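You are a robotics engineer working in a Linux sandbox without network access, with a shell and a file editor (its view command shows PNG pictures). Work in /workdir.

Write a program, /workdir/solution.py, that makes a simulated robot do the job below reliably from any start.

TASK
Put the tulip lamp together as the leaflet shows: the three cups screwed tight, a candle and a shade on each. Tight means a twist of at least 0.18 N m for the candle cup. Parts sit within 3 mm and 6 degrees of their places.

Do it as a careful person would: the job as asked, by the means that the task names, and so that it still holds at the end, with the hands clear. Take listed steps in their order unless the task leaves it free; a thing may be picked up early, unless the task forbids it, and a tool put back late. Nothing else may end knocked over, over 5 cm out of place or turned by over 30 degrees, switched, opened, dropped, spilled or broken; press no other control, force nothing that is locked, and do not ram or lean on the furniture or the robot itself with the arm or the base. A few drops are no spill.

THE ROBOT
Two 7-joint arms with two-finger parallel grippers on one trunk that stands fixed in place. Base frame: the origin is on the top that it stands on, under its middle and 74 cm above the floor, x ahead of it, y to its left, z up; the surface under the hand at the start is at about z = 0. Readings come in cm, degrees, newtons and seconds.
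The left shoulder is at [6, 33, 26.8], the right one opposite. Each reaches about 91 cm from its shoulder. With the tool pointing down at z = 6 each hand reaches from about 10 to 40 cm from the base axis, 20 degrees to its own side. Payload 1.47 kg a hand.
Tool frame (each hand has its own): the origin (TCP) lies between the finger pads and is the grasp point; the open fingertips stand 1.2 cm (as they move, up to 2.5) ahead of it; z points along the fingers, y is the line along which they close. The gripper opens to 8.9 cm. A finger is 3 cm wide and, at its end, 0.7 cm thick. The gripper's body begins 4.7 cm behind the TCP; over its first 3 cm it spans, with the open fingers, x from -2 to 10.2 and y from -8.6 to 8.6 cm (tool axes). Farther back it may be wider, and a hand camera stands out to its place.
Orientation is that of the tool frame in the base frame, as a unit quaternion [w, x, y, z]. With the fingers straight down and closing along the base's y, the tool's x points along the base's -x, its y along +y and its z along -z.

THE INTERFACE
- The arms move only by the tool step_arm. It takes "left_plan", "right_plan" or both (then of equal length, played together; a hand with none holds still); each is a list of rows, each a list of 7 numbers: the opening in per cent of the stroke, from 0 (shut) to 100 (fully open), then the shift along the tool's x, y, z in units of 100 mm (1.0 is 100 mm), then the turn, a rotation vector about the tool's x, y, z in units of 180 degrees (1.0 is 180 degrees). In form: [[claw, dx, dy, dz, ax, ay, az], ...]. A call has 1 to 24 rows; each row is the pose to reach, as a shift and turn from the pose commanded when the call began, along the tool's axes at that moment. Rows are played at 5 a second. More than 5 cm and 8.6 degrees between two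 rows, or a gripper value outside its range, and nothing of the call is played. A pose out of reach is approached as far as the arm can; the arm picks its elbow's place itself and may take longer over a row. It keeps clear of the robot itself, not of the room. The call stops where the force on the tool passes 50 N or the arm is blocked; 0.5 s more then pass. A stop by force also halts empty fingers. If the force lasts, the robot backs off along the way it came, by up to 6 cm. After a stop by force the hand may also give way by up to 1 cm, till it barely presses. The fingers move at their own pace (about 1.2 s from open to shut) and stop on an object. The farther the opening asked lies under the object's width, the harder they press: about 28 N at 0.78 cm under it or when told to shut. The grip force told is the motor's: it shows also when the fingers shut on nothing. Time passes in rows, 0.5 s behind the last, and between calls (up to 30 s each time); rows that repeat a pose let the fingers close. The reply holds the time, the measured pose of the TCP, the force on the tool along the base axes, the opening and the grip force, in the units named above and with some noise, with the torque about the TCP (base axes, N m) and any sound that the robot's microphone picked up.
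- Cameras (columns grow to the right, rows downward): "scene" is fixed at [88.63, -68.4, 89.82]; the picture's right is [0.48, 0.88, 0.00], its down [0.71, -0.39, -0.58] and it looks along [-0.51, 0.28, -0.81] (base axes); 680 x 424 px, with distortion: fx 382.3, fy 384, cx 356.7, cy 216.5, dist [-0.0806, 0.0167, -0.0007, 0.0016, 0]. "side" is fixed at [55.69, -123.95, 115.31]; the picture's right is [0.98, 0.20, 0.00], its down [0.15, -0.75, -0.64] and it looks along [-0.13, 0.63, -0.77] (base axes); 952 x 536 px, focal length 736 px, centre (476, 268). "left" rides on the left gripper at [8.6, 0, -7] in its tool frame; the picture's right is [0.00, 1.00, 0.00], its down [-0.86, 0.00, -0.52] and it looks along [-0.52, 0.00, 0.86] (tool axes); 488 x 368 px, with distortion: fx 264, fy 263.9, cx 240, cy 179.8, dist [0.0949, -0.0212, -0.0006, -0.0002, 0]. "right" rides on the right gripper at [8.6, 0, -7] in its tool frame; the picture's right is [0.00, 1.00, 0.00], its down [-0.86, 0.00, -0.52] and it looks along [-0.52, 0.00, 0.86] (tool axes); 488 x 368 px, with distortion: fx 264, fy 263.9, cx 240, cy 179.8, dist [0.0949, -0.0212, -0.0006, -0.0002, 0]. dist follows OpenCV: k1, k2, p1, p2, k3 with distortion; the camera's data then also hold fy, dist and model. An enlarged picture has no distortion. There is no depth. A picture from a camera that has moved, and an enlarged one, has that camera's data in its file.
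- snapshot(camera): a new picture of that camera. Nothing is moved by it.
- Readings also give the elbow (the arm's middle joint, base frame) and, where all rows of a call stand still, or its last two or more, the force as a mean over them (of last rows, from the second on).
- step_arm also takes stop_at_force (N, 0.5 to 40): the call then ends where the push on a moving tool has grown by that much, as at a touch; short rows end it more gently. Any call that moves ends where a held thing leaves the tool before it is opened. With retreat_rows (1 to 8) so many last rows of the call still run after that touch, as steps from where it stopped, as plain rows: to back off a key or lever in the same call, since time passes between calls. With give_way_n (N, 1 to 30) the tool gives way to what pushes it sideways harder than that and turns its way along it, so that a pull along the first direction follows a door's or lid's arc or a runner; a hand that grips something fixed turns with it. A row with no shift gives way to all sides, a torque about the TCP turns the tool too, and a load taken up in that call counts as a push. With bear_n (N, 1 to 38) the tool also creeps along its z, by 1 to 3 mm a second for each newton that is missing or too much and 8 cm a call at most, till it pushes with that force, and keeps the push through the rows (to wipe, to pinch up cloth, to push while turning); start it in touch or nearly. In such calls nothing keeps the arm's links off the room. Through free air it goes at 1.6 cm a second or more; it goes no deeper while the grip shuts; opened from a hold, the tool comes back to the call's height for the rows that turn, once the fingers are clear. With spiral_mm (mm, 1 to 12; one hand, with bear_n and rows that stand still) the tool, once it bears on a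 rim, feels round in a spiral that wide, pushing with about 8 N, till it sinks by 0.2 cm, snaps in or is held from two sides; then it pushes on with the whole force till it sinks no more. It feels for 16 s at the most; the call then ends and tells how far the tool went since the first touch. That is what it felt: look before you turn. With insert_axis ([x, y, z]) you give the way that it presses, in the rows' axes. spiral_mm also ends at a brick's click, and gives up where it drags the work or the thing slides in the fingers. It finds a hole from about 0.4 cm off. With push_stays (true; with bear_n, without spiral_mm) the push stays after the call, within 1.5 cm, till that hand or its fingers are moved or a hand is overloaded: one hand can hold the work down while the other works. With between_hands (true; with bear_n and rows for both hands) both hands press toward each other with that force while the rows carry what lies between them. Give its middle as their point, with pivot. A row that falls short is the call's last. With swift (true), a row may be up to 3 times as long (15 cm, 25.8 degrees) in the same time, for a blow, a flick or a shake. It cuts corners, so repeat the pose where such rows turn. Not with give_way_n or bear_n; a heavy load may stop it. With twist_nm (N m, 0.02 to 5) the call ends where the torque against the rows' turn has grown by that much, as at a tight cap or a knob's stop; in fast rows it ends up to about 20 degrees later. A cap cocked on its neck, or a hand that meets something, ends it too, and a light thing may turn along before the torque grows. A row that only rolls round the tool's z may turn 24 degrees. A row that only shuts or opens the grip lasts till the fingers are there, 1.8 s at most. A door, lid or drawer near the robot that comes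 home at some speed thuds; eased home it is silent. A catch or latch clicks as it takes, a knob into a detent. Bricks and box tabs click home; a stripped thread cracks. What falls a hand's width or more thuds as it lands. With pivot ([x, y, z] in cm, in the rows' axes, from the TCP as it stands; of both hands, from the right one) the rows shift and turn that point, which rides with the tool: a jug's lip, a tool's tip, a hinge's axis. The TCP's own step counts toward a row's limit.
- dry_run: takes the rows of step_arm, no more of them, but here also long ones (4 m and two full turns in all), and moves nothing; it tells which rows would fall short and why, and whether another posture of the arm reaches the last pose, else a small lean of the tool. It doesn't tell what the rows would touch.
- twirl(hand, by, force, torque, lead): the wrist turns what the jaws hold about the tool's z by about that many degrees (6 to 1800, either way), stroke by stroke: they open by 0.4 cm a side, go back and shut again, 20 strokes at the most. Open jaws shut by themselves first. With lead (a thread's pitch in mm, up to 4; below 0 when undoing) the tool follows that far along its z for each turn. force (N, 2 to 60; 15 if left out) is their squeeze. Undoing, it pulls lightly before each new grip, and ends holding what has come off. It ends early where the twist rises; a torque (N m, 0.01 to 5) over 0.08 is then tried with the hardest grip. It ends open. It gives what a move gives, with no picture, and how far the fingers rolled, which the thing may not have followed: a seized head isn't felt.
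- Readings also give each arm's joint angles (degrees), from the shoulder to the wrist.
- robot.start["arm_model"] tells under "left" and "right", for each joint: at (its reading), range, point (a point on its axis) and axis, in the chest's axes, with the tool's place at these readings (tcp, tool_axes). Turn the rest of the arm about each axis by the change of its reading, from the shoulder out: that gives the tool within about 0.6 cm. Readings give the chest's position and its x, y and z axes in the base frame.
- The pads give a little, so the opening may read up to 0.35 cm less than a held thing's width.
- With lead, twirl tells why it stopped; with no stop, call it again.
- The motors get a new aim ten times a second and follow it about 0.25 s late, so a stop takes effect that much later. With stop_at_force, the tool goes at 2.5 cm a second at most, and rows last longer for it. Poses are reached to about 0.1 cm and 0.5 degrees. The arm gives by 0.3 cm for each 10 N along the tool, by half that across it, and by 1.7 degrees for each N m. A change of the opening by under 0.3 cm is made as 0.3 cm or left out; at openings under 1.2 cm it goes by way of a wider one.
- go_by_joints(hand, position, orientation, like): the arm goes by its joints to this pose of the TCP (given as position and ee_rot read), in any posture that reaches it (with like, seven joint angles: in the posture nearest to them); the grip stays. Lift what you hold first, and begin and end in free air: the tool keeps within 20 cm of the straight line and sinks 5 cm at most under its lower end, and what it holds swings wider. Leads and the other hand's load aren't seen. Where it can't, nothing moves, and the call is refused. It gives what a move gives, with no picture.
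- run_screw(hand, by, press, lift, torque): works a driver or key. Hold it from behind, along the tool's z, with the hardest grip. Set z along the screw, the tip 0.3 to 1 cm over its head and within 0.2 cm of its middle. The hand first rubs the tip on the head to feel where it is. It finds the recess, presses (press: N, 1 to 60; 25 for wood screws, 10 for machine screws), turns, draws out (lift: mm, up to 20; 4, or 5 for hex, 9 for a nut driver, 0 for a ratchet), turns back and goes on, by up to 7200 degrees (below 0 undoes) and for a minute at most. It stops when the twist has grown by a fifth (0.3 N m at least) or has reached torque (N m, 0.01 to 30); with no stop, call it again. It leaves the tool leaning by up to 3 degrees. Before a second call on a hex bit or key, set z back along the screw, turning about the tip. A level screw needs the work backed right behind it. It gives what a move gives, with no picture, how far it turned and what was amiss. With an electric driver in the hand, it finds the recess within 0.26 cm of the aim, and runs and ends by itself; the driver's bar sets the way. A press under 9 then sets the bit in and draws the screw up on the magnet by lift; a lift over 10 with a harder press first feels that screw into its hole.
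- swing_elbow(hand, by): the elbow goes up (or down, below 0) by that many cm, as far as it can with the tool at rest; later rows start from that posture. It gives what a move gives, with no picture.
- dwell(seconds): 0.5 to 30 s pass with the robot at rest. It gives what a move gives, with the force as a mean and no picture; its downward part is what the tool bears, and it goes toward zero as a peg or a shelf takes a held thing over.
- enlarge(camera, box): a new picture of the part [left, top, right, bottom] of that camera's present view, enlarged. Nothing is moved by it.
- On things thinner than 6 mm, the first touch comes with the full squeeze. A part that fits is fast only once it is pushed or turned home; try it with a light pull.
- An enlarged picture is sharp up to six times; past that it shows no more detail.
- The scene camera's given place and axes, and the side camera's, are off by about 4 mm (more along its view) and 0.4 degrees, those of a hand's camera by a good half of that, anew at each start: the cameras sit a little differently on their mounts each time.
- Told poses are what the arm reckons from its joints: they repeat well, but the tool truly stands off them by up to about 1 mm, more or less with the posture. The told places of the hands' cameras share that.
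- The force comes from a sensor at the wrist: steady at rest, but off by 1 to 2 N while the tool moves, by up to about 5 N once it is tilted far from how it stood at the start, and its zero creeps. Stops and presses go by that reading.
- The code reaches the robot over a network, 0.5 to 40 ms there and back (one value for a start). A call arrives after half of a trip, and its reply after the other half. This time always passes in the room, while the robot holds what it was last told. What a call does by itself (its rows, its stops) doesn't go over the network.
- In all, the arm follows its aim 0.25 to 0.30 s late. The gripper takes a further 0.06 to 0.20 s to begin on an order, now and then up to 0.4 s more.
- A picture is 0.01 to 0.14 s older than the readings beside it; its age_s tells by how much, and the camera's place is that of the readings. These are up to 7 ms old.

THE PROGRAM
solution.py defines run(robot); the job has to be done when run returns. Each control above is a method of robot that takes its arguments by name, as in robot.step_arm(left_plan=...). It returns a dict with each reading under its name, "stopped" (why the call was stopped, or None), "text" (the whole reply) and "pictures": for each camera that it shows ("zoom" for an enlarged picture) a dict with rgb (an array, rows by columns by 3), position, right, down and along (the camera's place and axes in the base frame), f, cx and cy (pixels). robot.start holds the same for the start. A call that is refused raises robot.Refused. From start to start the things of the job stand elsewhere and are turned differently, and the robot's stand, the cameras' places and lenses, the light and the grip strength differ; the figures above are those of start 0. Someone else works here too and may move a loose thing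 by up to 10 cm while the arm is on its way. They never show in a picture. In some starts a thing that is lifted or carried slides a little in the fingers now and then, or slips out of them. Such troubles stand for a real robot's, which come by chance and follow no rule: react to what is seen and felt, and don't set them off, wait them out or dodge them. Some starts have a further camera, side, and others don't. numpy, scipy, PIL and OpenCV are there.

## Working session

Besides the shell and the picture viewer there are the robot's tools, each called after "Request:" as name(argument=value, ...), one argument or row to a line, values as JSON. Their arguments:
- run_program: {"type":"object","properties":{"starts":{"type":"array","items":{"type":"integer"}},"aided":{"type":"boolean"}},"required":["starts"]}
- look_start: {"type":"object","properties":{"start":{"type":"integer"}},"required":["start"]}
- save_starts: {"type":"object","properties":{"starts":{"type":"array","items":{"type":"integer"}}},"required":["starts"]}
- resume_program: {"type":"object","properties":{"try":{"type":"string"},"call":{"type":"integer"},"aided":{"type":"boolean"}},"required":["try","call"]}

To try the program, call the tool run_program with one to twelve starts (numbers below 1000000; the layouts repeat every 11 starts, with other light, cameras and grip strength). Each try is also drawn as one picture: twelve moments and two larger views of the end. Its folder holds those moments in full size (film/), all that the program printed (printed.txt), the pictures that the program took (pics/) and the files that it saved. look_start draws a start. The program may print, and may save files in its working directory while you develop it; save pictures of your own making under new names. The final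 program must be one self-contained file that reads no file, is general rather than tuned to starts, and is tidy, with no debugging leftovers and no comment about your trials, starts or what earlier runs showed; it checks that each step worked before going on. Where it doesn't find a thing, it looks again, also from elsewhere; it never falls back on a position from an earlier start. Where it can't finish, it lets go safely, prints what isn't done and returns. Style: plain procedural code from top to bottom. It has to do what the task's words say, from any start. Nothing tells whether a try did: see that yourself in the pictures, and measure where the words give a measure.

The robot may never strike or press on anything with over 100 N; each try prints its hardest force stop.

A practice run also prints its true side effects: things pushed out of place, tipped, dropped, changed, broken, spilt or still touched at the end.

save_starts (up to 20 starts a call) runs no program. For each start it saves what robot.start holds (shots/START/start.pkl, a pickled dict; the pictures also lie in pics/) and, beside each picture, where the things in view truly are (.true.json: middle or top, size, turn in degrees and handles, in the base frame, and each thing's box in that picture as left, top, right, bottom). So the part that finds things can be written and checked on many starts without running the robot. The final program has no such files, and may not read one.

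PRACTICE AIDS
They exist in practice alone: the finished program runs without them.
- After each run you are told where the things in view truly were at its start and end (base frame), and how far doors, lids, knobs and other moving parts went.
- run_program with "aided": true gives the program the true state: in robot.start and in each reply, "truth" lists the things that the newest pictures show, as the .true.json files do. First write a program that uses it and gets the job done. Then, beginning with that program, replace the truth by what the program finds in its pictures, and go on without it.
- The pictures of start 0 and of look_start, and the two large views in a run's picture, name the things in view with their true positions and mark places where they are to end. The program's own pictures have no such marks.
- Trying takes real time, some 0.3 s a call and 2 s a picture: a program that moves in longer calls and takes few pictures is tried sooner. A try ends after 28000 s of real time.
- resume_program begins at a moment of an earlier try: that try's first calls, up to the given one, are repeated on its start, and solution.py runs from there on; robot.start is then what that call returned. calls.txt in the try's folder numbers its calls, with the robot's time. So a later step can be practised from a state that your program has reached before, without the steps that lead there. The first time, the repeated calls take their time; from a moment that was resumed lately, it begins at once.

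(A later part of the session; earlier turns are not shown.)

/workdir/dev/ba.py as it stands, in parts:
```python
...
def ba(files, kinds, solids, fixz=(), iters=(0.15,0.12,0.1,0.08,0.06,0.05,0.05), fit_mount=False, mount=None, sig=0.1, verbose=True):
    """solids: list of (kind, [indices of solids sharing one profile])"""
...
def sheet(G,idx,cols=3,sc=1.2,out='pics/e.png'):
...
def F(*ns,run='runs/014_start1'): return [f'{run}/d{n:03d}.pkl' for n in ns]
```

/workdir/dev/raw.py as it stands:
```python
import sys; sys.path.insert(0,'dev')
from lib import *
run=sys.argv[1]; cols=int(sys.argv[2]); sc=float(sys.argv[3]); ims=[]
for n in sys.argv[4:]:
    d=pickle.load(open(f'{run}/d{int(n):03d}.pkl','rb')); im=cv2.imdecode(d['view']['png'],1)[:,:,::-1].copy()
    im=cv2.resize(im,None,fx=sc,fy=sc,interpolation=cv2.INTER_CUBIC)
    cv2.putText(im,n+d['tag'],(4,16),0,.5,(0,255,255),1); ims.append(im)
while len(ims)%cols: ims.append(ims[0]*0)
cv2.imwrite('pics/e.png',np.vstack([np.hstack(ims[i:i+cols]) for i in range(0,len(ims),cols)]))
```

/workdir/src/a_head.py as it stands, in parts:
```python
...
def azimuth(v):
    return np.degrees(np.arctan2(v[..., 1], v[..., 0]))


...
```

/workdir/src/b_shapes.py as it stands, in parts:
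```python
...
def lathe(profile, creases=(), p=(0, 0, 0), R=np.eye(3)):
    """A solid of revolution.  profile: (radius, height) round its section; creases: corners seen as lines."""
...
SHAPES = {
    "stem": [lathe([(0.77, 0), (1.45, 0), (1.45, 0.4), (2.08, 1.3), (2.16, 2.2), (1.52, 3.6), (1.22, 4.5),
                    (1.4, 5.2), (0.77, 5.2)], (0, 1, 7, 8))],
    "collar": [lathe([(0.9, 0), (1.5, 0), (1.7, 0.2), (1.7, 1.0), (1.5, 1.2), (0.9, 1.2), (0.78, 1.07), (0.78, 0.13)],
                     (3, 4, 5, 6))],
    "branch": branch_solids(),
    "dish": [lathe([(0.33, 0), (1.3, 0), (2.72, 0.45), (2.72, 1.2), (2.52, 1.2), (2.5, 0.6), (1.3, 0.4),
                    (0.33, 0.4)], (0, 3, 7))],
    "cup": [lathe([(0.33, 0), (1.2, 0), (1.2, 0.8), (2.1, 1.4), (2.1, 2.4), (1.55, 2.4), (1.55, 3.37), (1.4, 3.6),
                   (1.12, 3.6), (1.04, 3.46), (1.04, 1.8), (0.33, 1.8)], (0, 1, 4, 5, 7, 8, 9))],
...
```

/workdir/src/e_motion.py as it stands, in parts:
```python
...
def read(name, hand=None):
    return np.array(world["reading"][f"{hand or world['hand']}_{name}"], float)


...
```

View /workdir/pics/e.png

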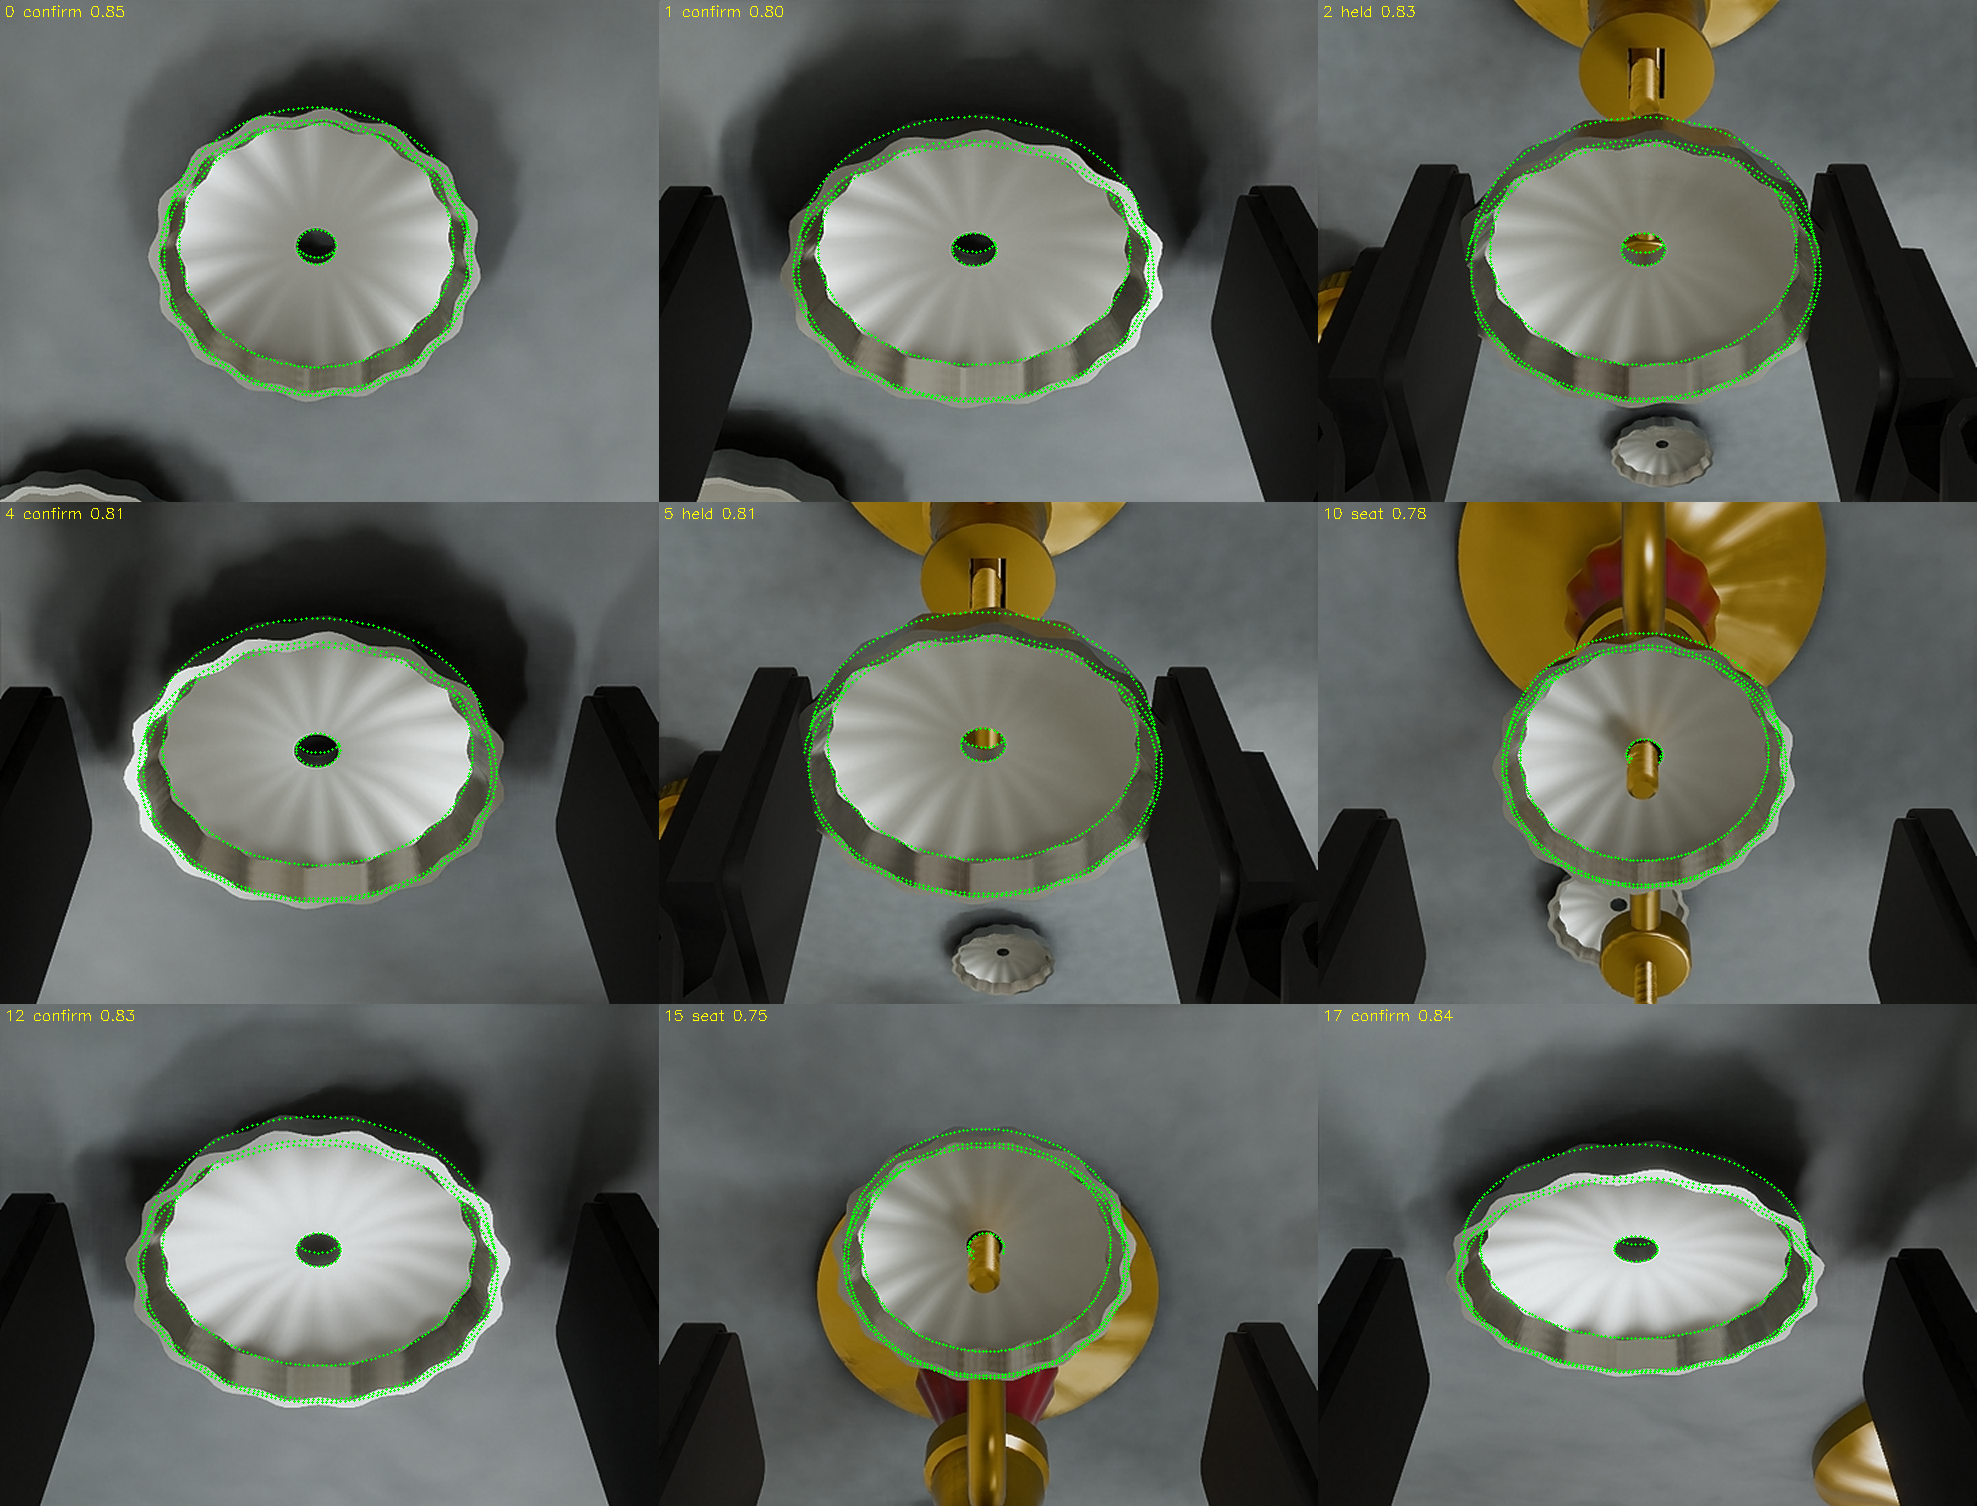

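```bash
cd /workdir; cat > dev/t_ba2.py <<'E'
from ba import *
SHAPES['dish']=[lathe([(0.42,0),(1.3,0),(2.72,0.6),(2.82,1.2),(2.62,1.2),(2.43,0.66),(1.3,0.4),(0.35,0.39)],(0,3,4,5,7))]
m=np.array([ 0.056,0.104,0.112,-0.12/57,0.12/57,0.04/57])
G,m=ba(F(31,32,33,55,56,57,69,70,93,94,115,116,117,120,121,125,126,127,129,130,134),None,[('dish',[0])],mount=m,iters=(.2,.2,.2,.2,.15,.15,.15,.15,.15))
sheet(G,[0,1,2,10,12,17],3,1.35)
for g in G: print(g['views'][0]['tag'],g['T'][0]['kind'],(g['a']@g['ways']*[1,1,1,57,57,57]).round(2))
E
python dev/t_ba2.py
```

```text
rms 0.414 mount [ 0.56  1.04  1.12 -0.12  0.12  0.04]
dish [0] [(0.43, 0.0), (1.3, 0.0), (2.66, 0.59), (2.81, 1.2), (2.61, 1.2), (2.42, 0.67), (1.3, 0.4), (0.35, 0.4)]
   sd [(1, 0), (10, 0), (1, 3), (0, 0), (0, 0), (0, 1), (10, 10), (0, 1)]
confirm dish [-0.05 -0.01  0.01  0.    0.    0.  ]
held dish [ 0.09 -0.06  0.07 -0.04  0.01  0.01]
confirm dish [-0.01  0.07  0.02  0.    0.    0.  ]
held dish [ 0.13 -0.1   0.08  0.62  0.65 -0.  ]
confirm dish [-0.06  0.06  0.    0.    0.    0.  ]
confirm dish [-0.01  0.07 -0.01  0.    0.    0.  ]
seat dish [-0.04  0.04 -0.   -0.02 -0.01 -0.  ]
confirm dish [ 0.04 -0.01  0.    0.    0.    0.  ]
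confirm dish [-0.    0.09 -0.    0.    0.    0.  ]
seat dish [ 0.15 -0.05 -0.   -0.02 -0.03 -0.  ]
confirm dish [ 0.   -0.07 -0.    0.    0.    0.  ]
confirm dish [-0.03  0.1  -0.    0.    0.    0.  ]
seat dish [-0.04 -0.04  0.   -0.   -0.01  0.  ]
```

View /workdir/pics/e.png

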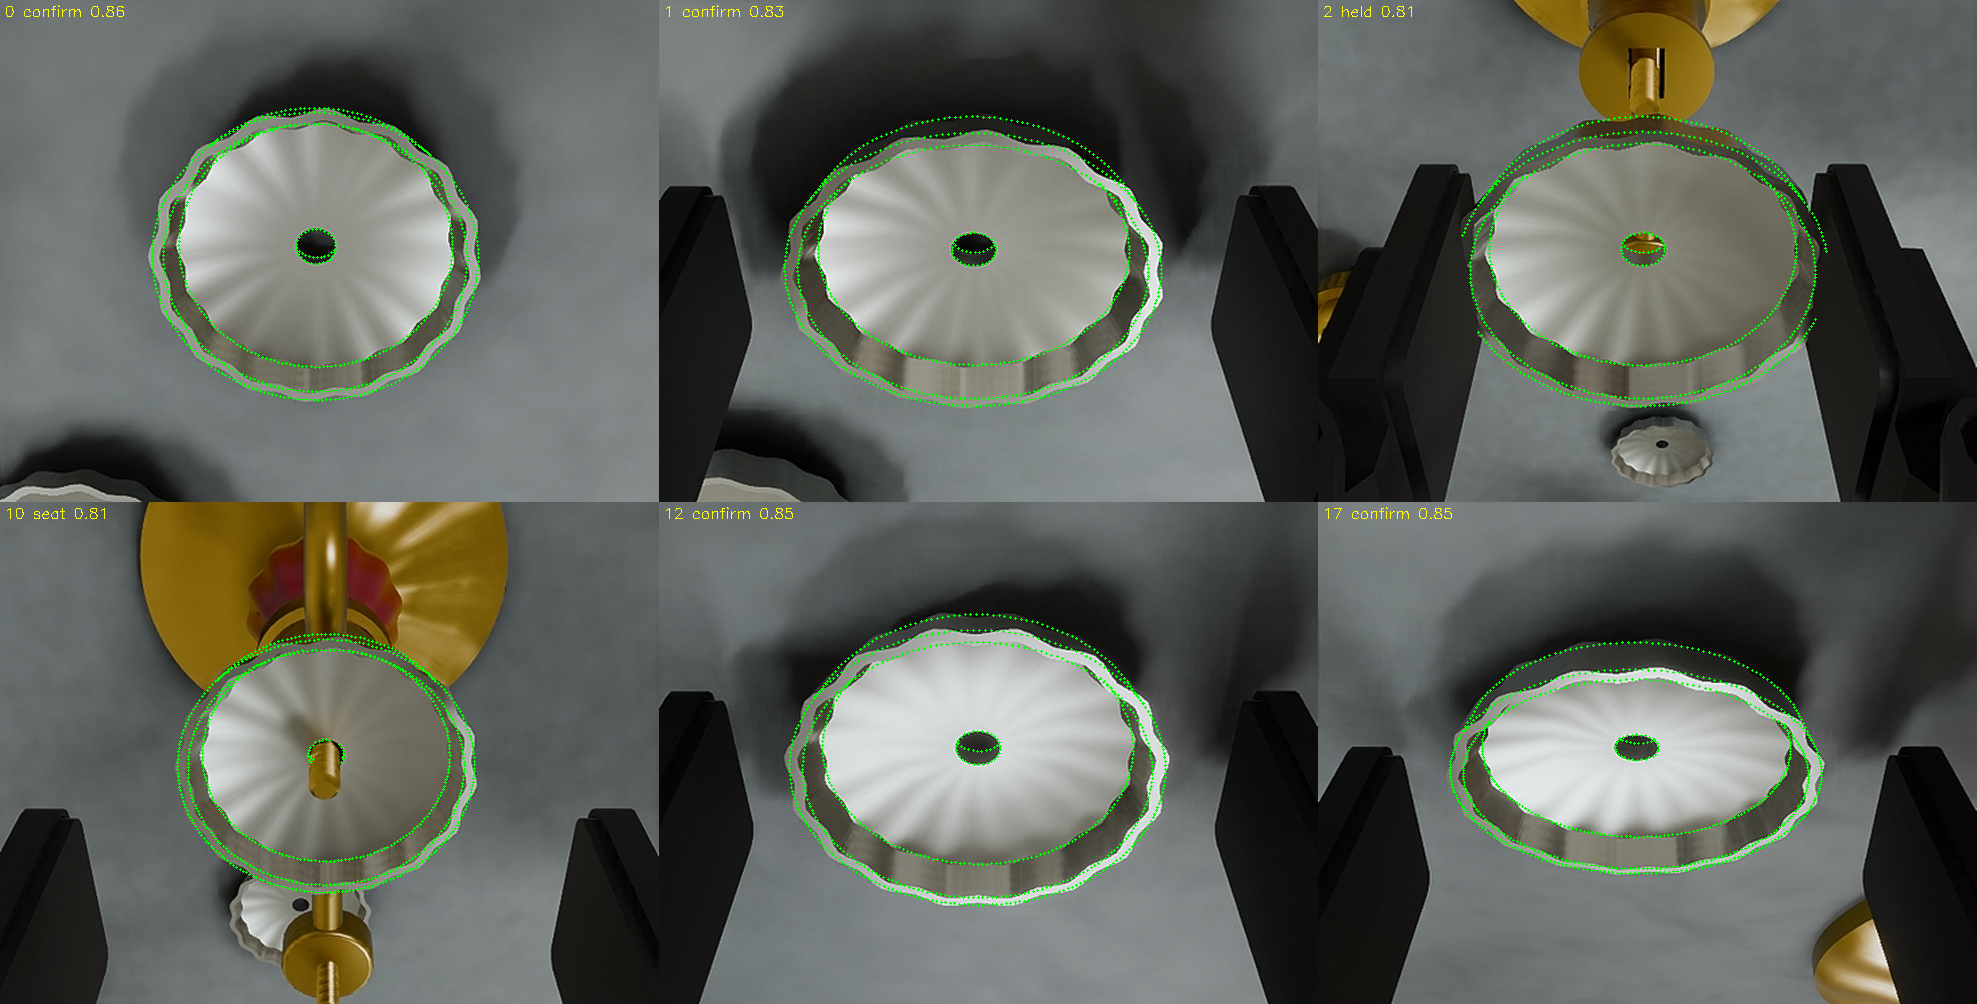

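```bash
cd /workdir; python - <<'E'
s=open('src/b_shapes.py').read()
a=s.index('    "dish": [lathe'); b=s.index('    "cup": [lathe')
s=s[:a]+'''    "dish": [lathe([(0.43, 0), (1.3, 0), (2.66, 0.6), (2.81, 1.2), (2.61, 1.2), (2.42, 0.67), (1.3, 0.4), (0.35, 0.4)],
                   (0, 3, 4, 5, 7))],
'''+s[b:]
open('src/b_shapes.py','w').write(s)
E
python dev/raw.py runs/014_start1 3 1.35 19 20 21 123 24 14;  cp pics/e.png pics/e1.png; python dev/raw.py runs/014_start1 3 1.35 182 184 186 189 197 199
```

```text
(no output)
```

View /workdir/pics/e1.png

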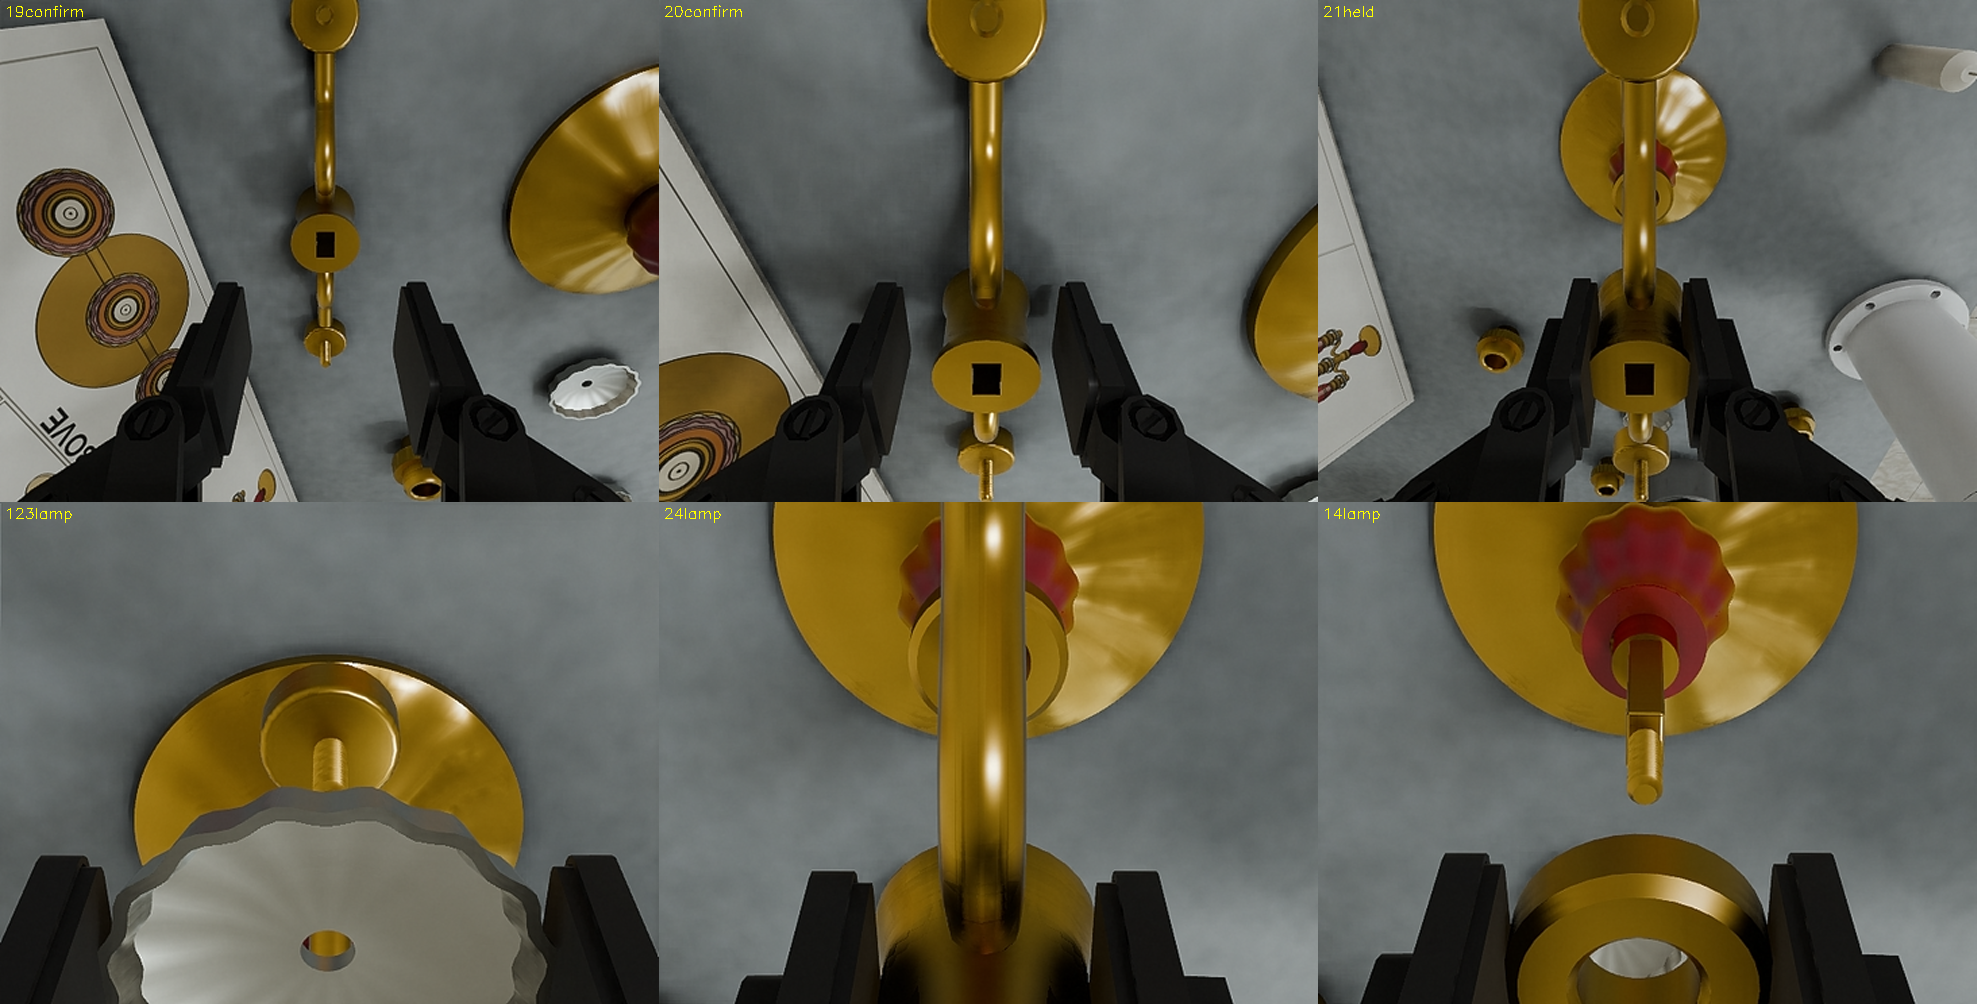

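View /workdir/pics/e.png

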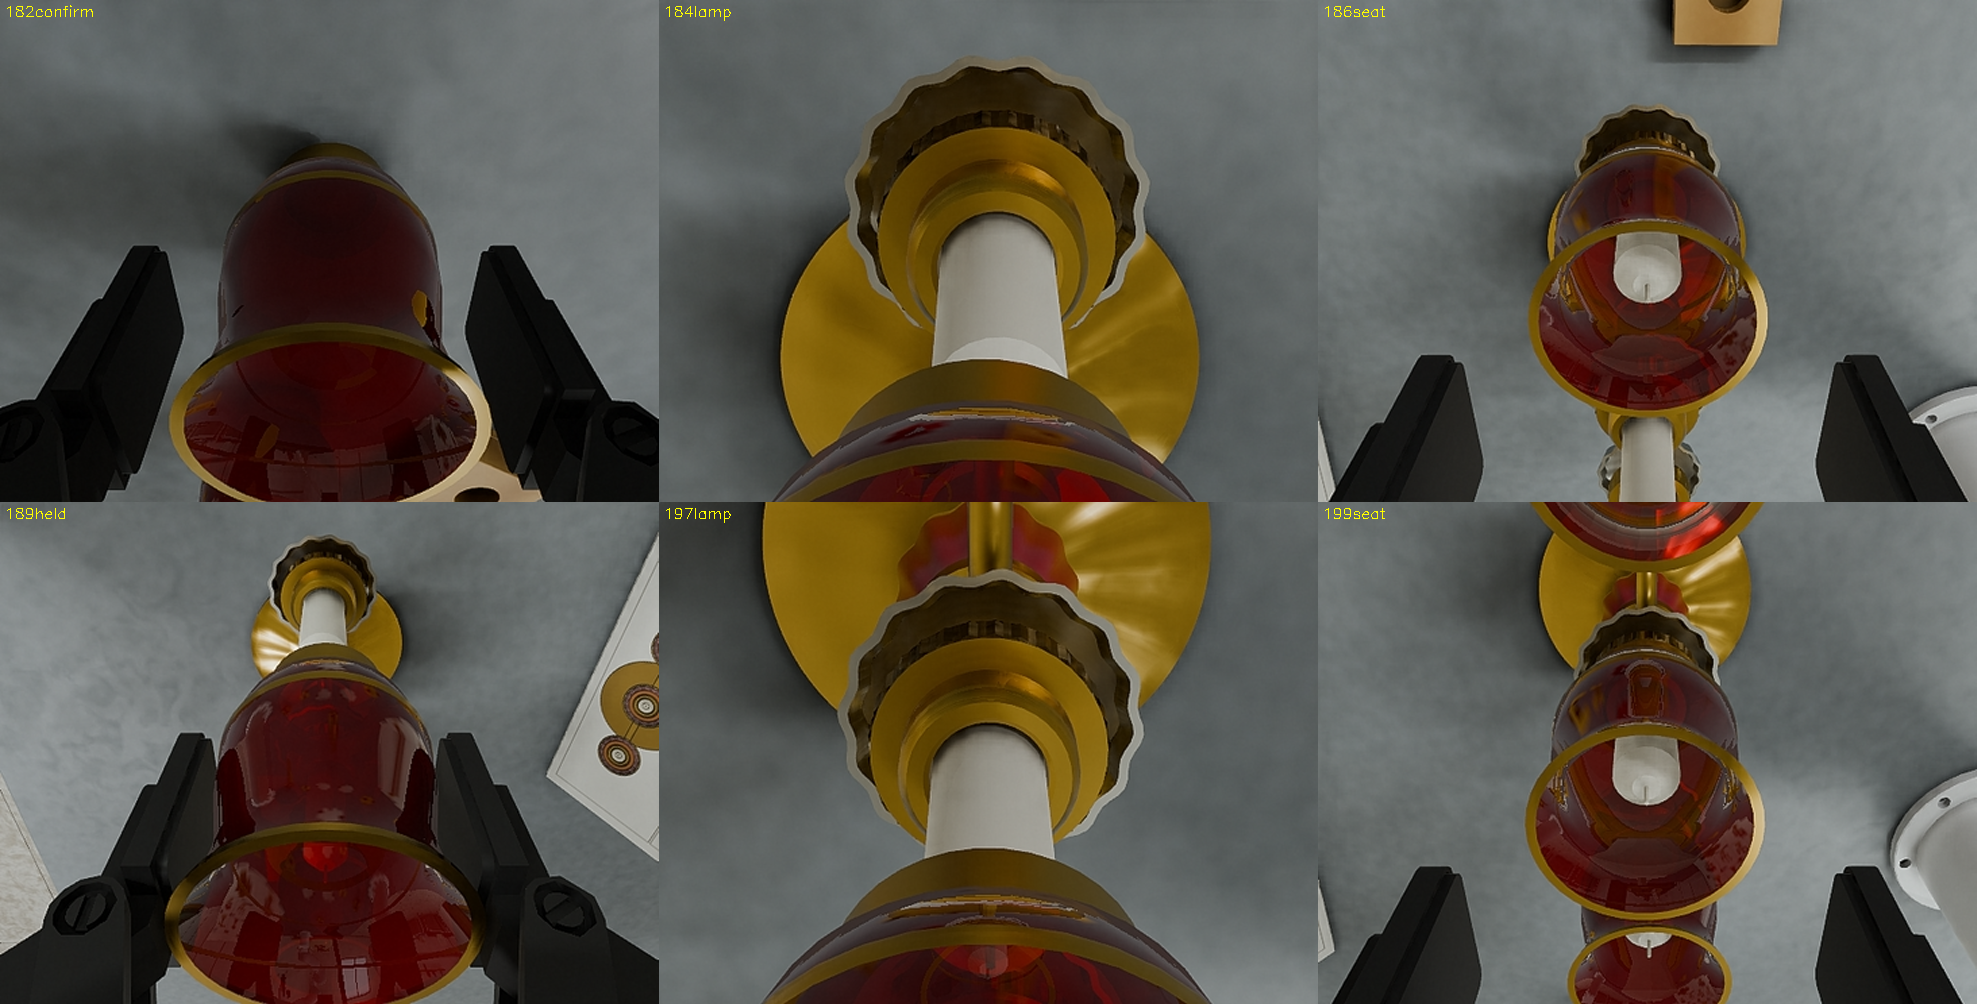

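```bash
cd /workdir; cat > dev/t_ba3.py <<'E'
from ba import *
m=np.array([ 0.056,0.104,0.112,-0.12/57,0.12/57,0.04/57])
SHAPES['shade']=[lathe([(1.6,0),(1.88,0),(1.88,1.1),(2.55,2.2),(2.82,3.6),(2.68,5.2),(2.33,6.9),(2.45,7.6),(2.85,8.5),(2.6,8.5),(2.1,7.0),(2.55,3.6),(1.6,1.1)],(0,1,8,9))]
G,m=ba(F(181,182,183,186,187,188,189,193,194,195,196,199),None,[('shade',[0])],mount=m,iters=(.2,.2,.15,.15,.1,.1,.08,.08))
sheet(G,[0,1,2,3,6,11],3,1.35,'pics/e1.png')
for g in G: print(g['views'][0]['tag'],g['T'][0]['kind'],(g['a']@g['ways']*[1,1,1,57,57,57]).round(2))
import ba as B
old=B.dbg_load
def nl(f):
    d=old(f); 
    if d['tag']=='lamp': d['view'].pop('focus')
    return d
B.dbg_load=nl
b=SHAPES['branch']
b[0]=lathe([(0,0),(1.35,0),(1.35,0.4),(1.15,0.9),(1.15,2.5),(1.35,3.0),(1.35,3.4),(0,3.4)],(6,))
for j in (1,9): b[j]=lathe([(0,0),(1.2,0),(1.3,0.1),(1.3,0.9),(1.22,1.0),(0,1.0)],(4,),b[j]['p'])
G,m=ba(F(4,14,19,20,21,23,24,30,34,44,58,72,96,123,132,138,147,156),None,[('branch',[0]),('branch',[1,9]),('branch',[2,10]),('foot',[0]),('foot',[1]),('foot',[3])],fixz=('foot',),mount=m,iters=(.2,.15,.15,.1,.1,.08,.06,.06))
sheet(G,[0,1,3,4,7,8,13,14,16],3,1.35)
for g in G: print(g['views'][0]['tag'],g['T'][0]['kind'],(g['a']@g['ways']*[1,1,1,57,57,57]).round(2), g['now'][0]['p'].round(2), azimuth(g['now'][0]['R'][:,0]).round(1))
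E
python dev/t_ba3.py
```

```text
rms 0.244 mount [ 0.56  1.04  1.12 -0.12  0.12  0.04]
shade [0] [(1.65, 0.0), (1.96, 0.0), (1.88, 1.1), (2.57, 2.17), (2.87, 3.61), (2.7, 5.2), (2.36, 6.89), (2.47, 7.6), (2.9, 8.5), (2.65, 8.5), (2.17, 7.0), (2.55, 3.6), (1.6, 1.1)]
   sd [(3, 0), (1, 0), (10, 10), (2, 7), (1, 8), (3, 9), (3, 9), (4, 9), (0, 0), (0, 0), (2, 8), (10, 10), (10, 10)]
confirm shade [-0.04 -0.06 -0.    0.    0.    0.  ]
held shade [0.02 0.02 0.06 0.02 0.19 0.  ]
seat shade [ 0.   -0.03  0.    0.12  0.03 -0.  ]
confirm shade [ 0.04  0.06 -0.01  0.    0.    0.  ]
held shade [0.01 0.01 0.06 0.12 0.1  0.  ]
seat shade [-0.05  0.02 -0.01 -0.11 -0.11  0.  ]
confirm shade [-0.06 -0.02  0.02  0.    0.    0.  ]
held shade [-0.02  0.02 -0.01 -0.28 -0.3   0.  ]
seat shade [0.   0.01 0.   0.04 0.13 0.  ]
rms 0.189 mount [ 0.56  1.04  1.12 -0.12  0.12  0.04]
branch [0] [(0.0, 0.0), (1.51, 0.0), (1.4, 0.41), (1.26, 0.92), (1.12, 2.51), (1.28, 3.03), (1.47, 3.4), (0.0, 3.4)]
   sd [(0, 0), (0, 0), (5, 9), (4, 9), (8, 9), (5, 9), (0, 0), (0, 0)]
branch [1, 9] [(0.0, 0.0), (1.24, 0.0), (1.29, 0.08), (1.27, 0.9), (1.25, 1.0), (0.0, 1.0)]
   sd [(0, 0), (5, 0), (2, 7), (1, 9), (1, 0), (0, 0)]
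branch [2, 10] [(0.0, 0.0), (0.25, 0.0), (0.3, 1.48), (0.18, 1.6), (0.0, 1.6)]
   sd [(0, 0), (2, 0), (1, 7), (8, 0), (0, 0)]
foot [0] [(0.0, 0.0), (5.97, 0.0), (5.99, 0.58), (1.6, 2.0), (0.0, 2.0)]
   sd [(0, 0), (1, 0), (1, 3), (10, 10), (0, 10)]
foot [1] [(0.0, 0.0), (0.71, 0.0), (0.71, 6.38), (0.0, 6.4)]
   sd [(0, 0), (2, 0), (1, 9), (0, 10)]
foot [3] [(0.0, 0.0), (0.32, 0.0), (0.29, 1.49), (0.2, 1.6), (0.0, 1.6)]
   sd [(0, 0), (1, 0), (2, 6), (10, 10), (0, 10)]
lamp foot [ 0.02 -0.02 -0.    0.    0.   -0.11] [ 35.71 -28.17  -0.  ] 135.7
lamp foot [ 0.03 -0.02 -0.01  0.    0.   -0.15] [ 3.573e+01 -2.817e+01 -1.000e-02] 135.7
confirm branch [-0.04  0.03 -0.    0.    0.    0.05] [ 48.51 -19.86  -0.  ] 119.6
held branch [-0.02  0.03  0.03 -0.34 -0.33 -0.03] [ 35.73 -28.08  16.92] 135.5
held branch [-0.03  0.04  0.02 -0.32 -0.3  -0.03] [ 35.68 -28.03  16.91] 134.5
lamp foot [0.14 0.05 0.   0.   0.   0.  ] [ 35.76 -28.16   0.  ] 134.7
seat branch [ 0.03 -0.   -0.   -0.04 -0.05 -0.03] [ 35.69 -28.17   8.4 ] 134.8
lamp foot [ 0.01 -0.01  0.    0.    0.   -0.42] [ 35.74 -28.18   0.  ] 134.4
lamp foot [ 0.02  0.07  0.    0.    0.   -0.34] [ 35.74 -28.16   0.  ] 134.5
lamp foot [-0.02  0.03  0.    0.    0.   -0.57] [ 35.74 -28.17   0.  ] 134.2
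lamp foot [ 0.02  0.07  0.    0.    0.   -0.31] [ 35.77 -28.16   0.  ] 134.5
lamp foot [-0.02  0.01  0.    0.    0.   -0.35] [ 35.75 -28.16   0.  ] 134.4
lamp foot [ 0.12 -0.03 -0.    0.    0.   -0.32] [ 35.73 -28.15  -0.  ] 134.7
lamp foot [-0.02  0.12 -0.    0.    0.    0.27] [ 35.63 -28.02  -0.  ] 135.7
lamp foot [ 0.03  0.04  0.    0.    0.   -0.53] [ 35.76 -28.15   0.  ] 134.8
lamp foot [ 0.01  0.04 -0.    0.    0.   -0.13] [ 35.8  -28.19  -0.  ] 134.9
lamp foot [ 0.03  0.04 -0.    0.    0.    0.28] [ 35.72 -28.08  -0.  ] 135.7
```

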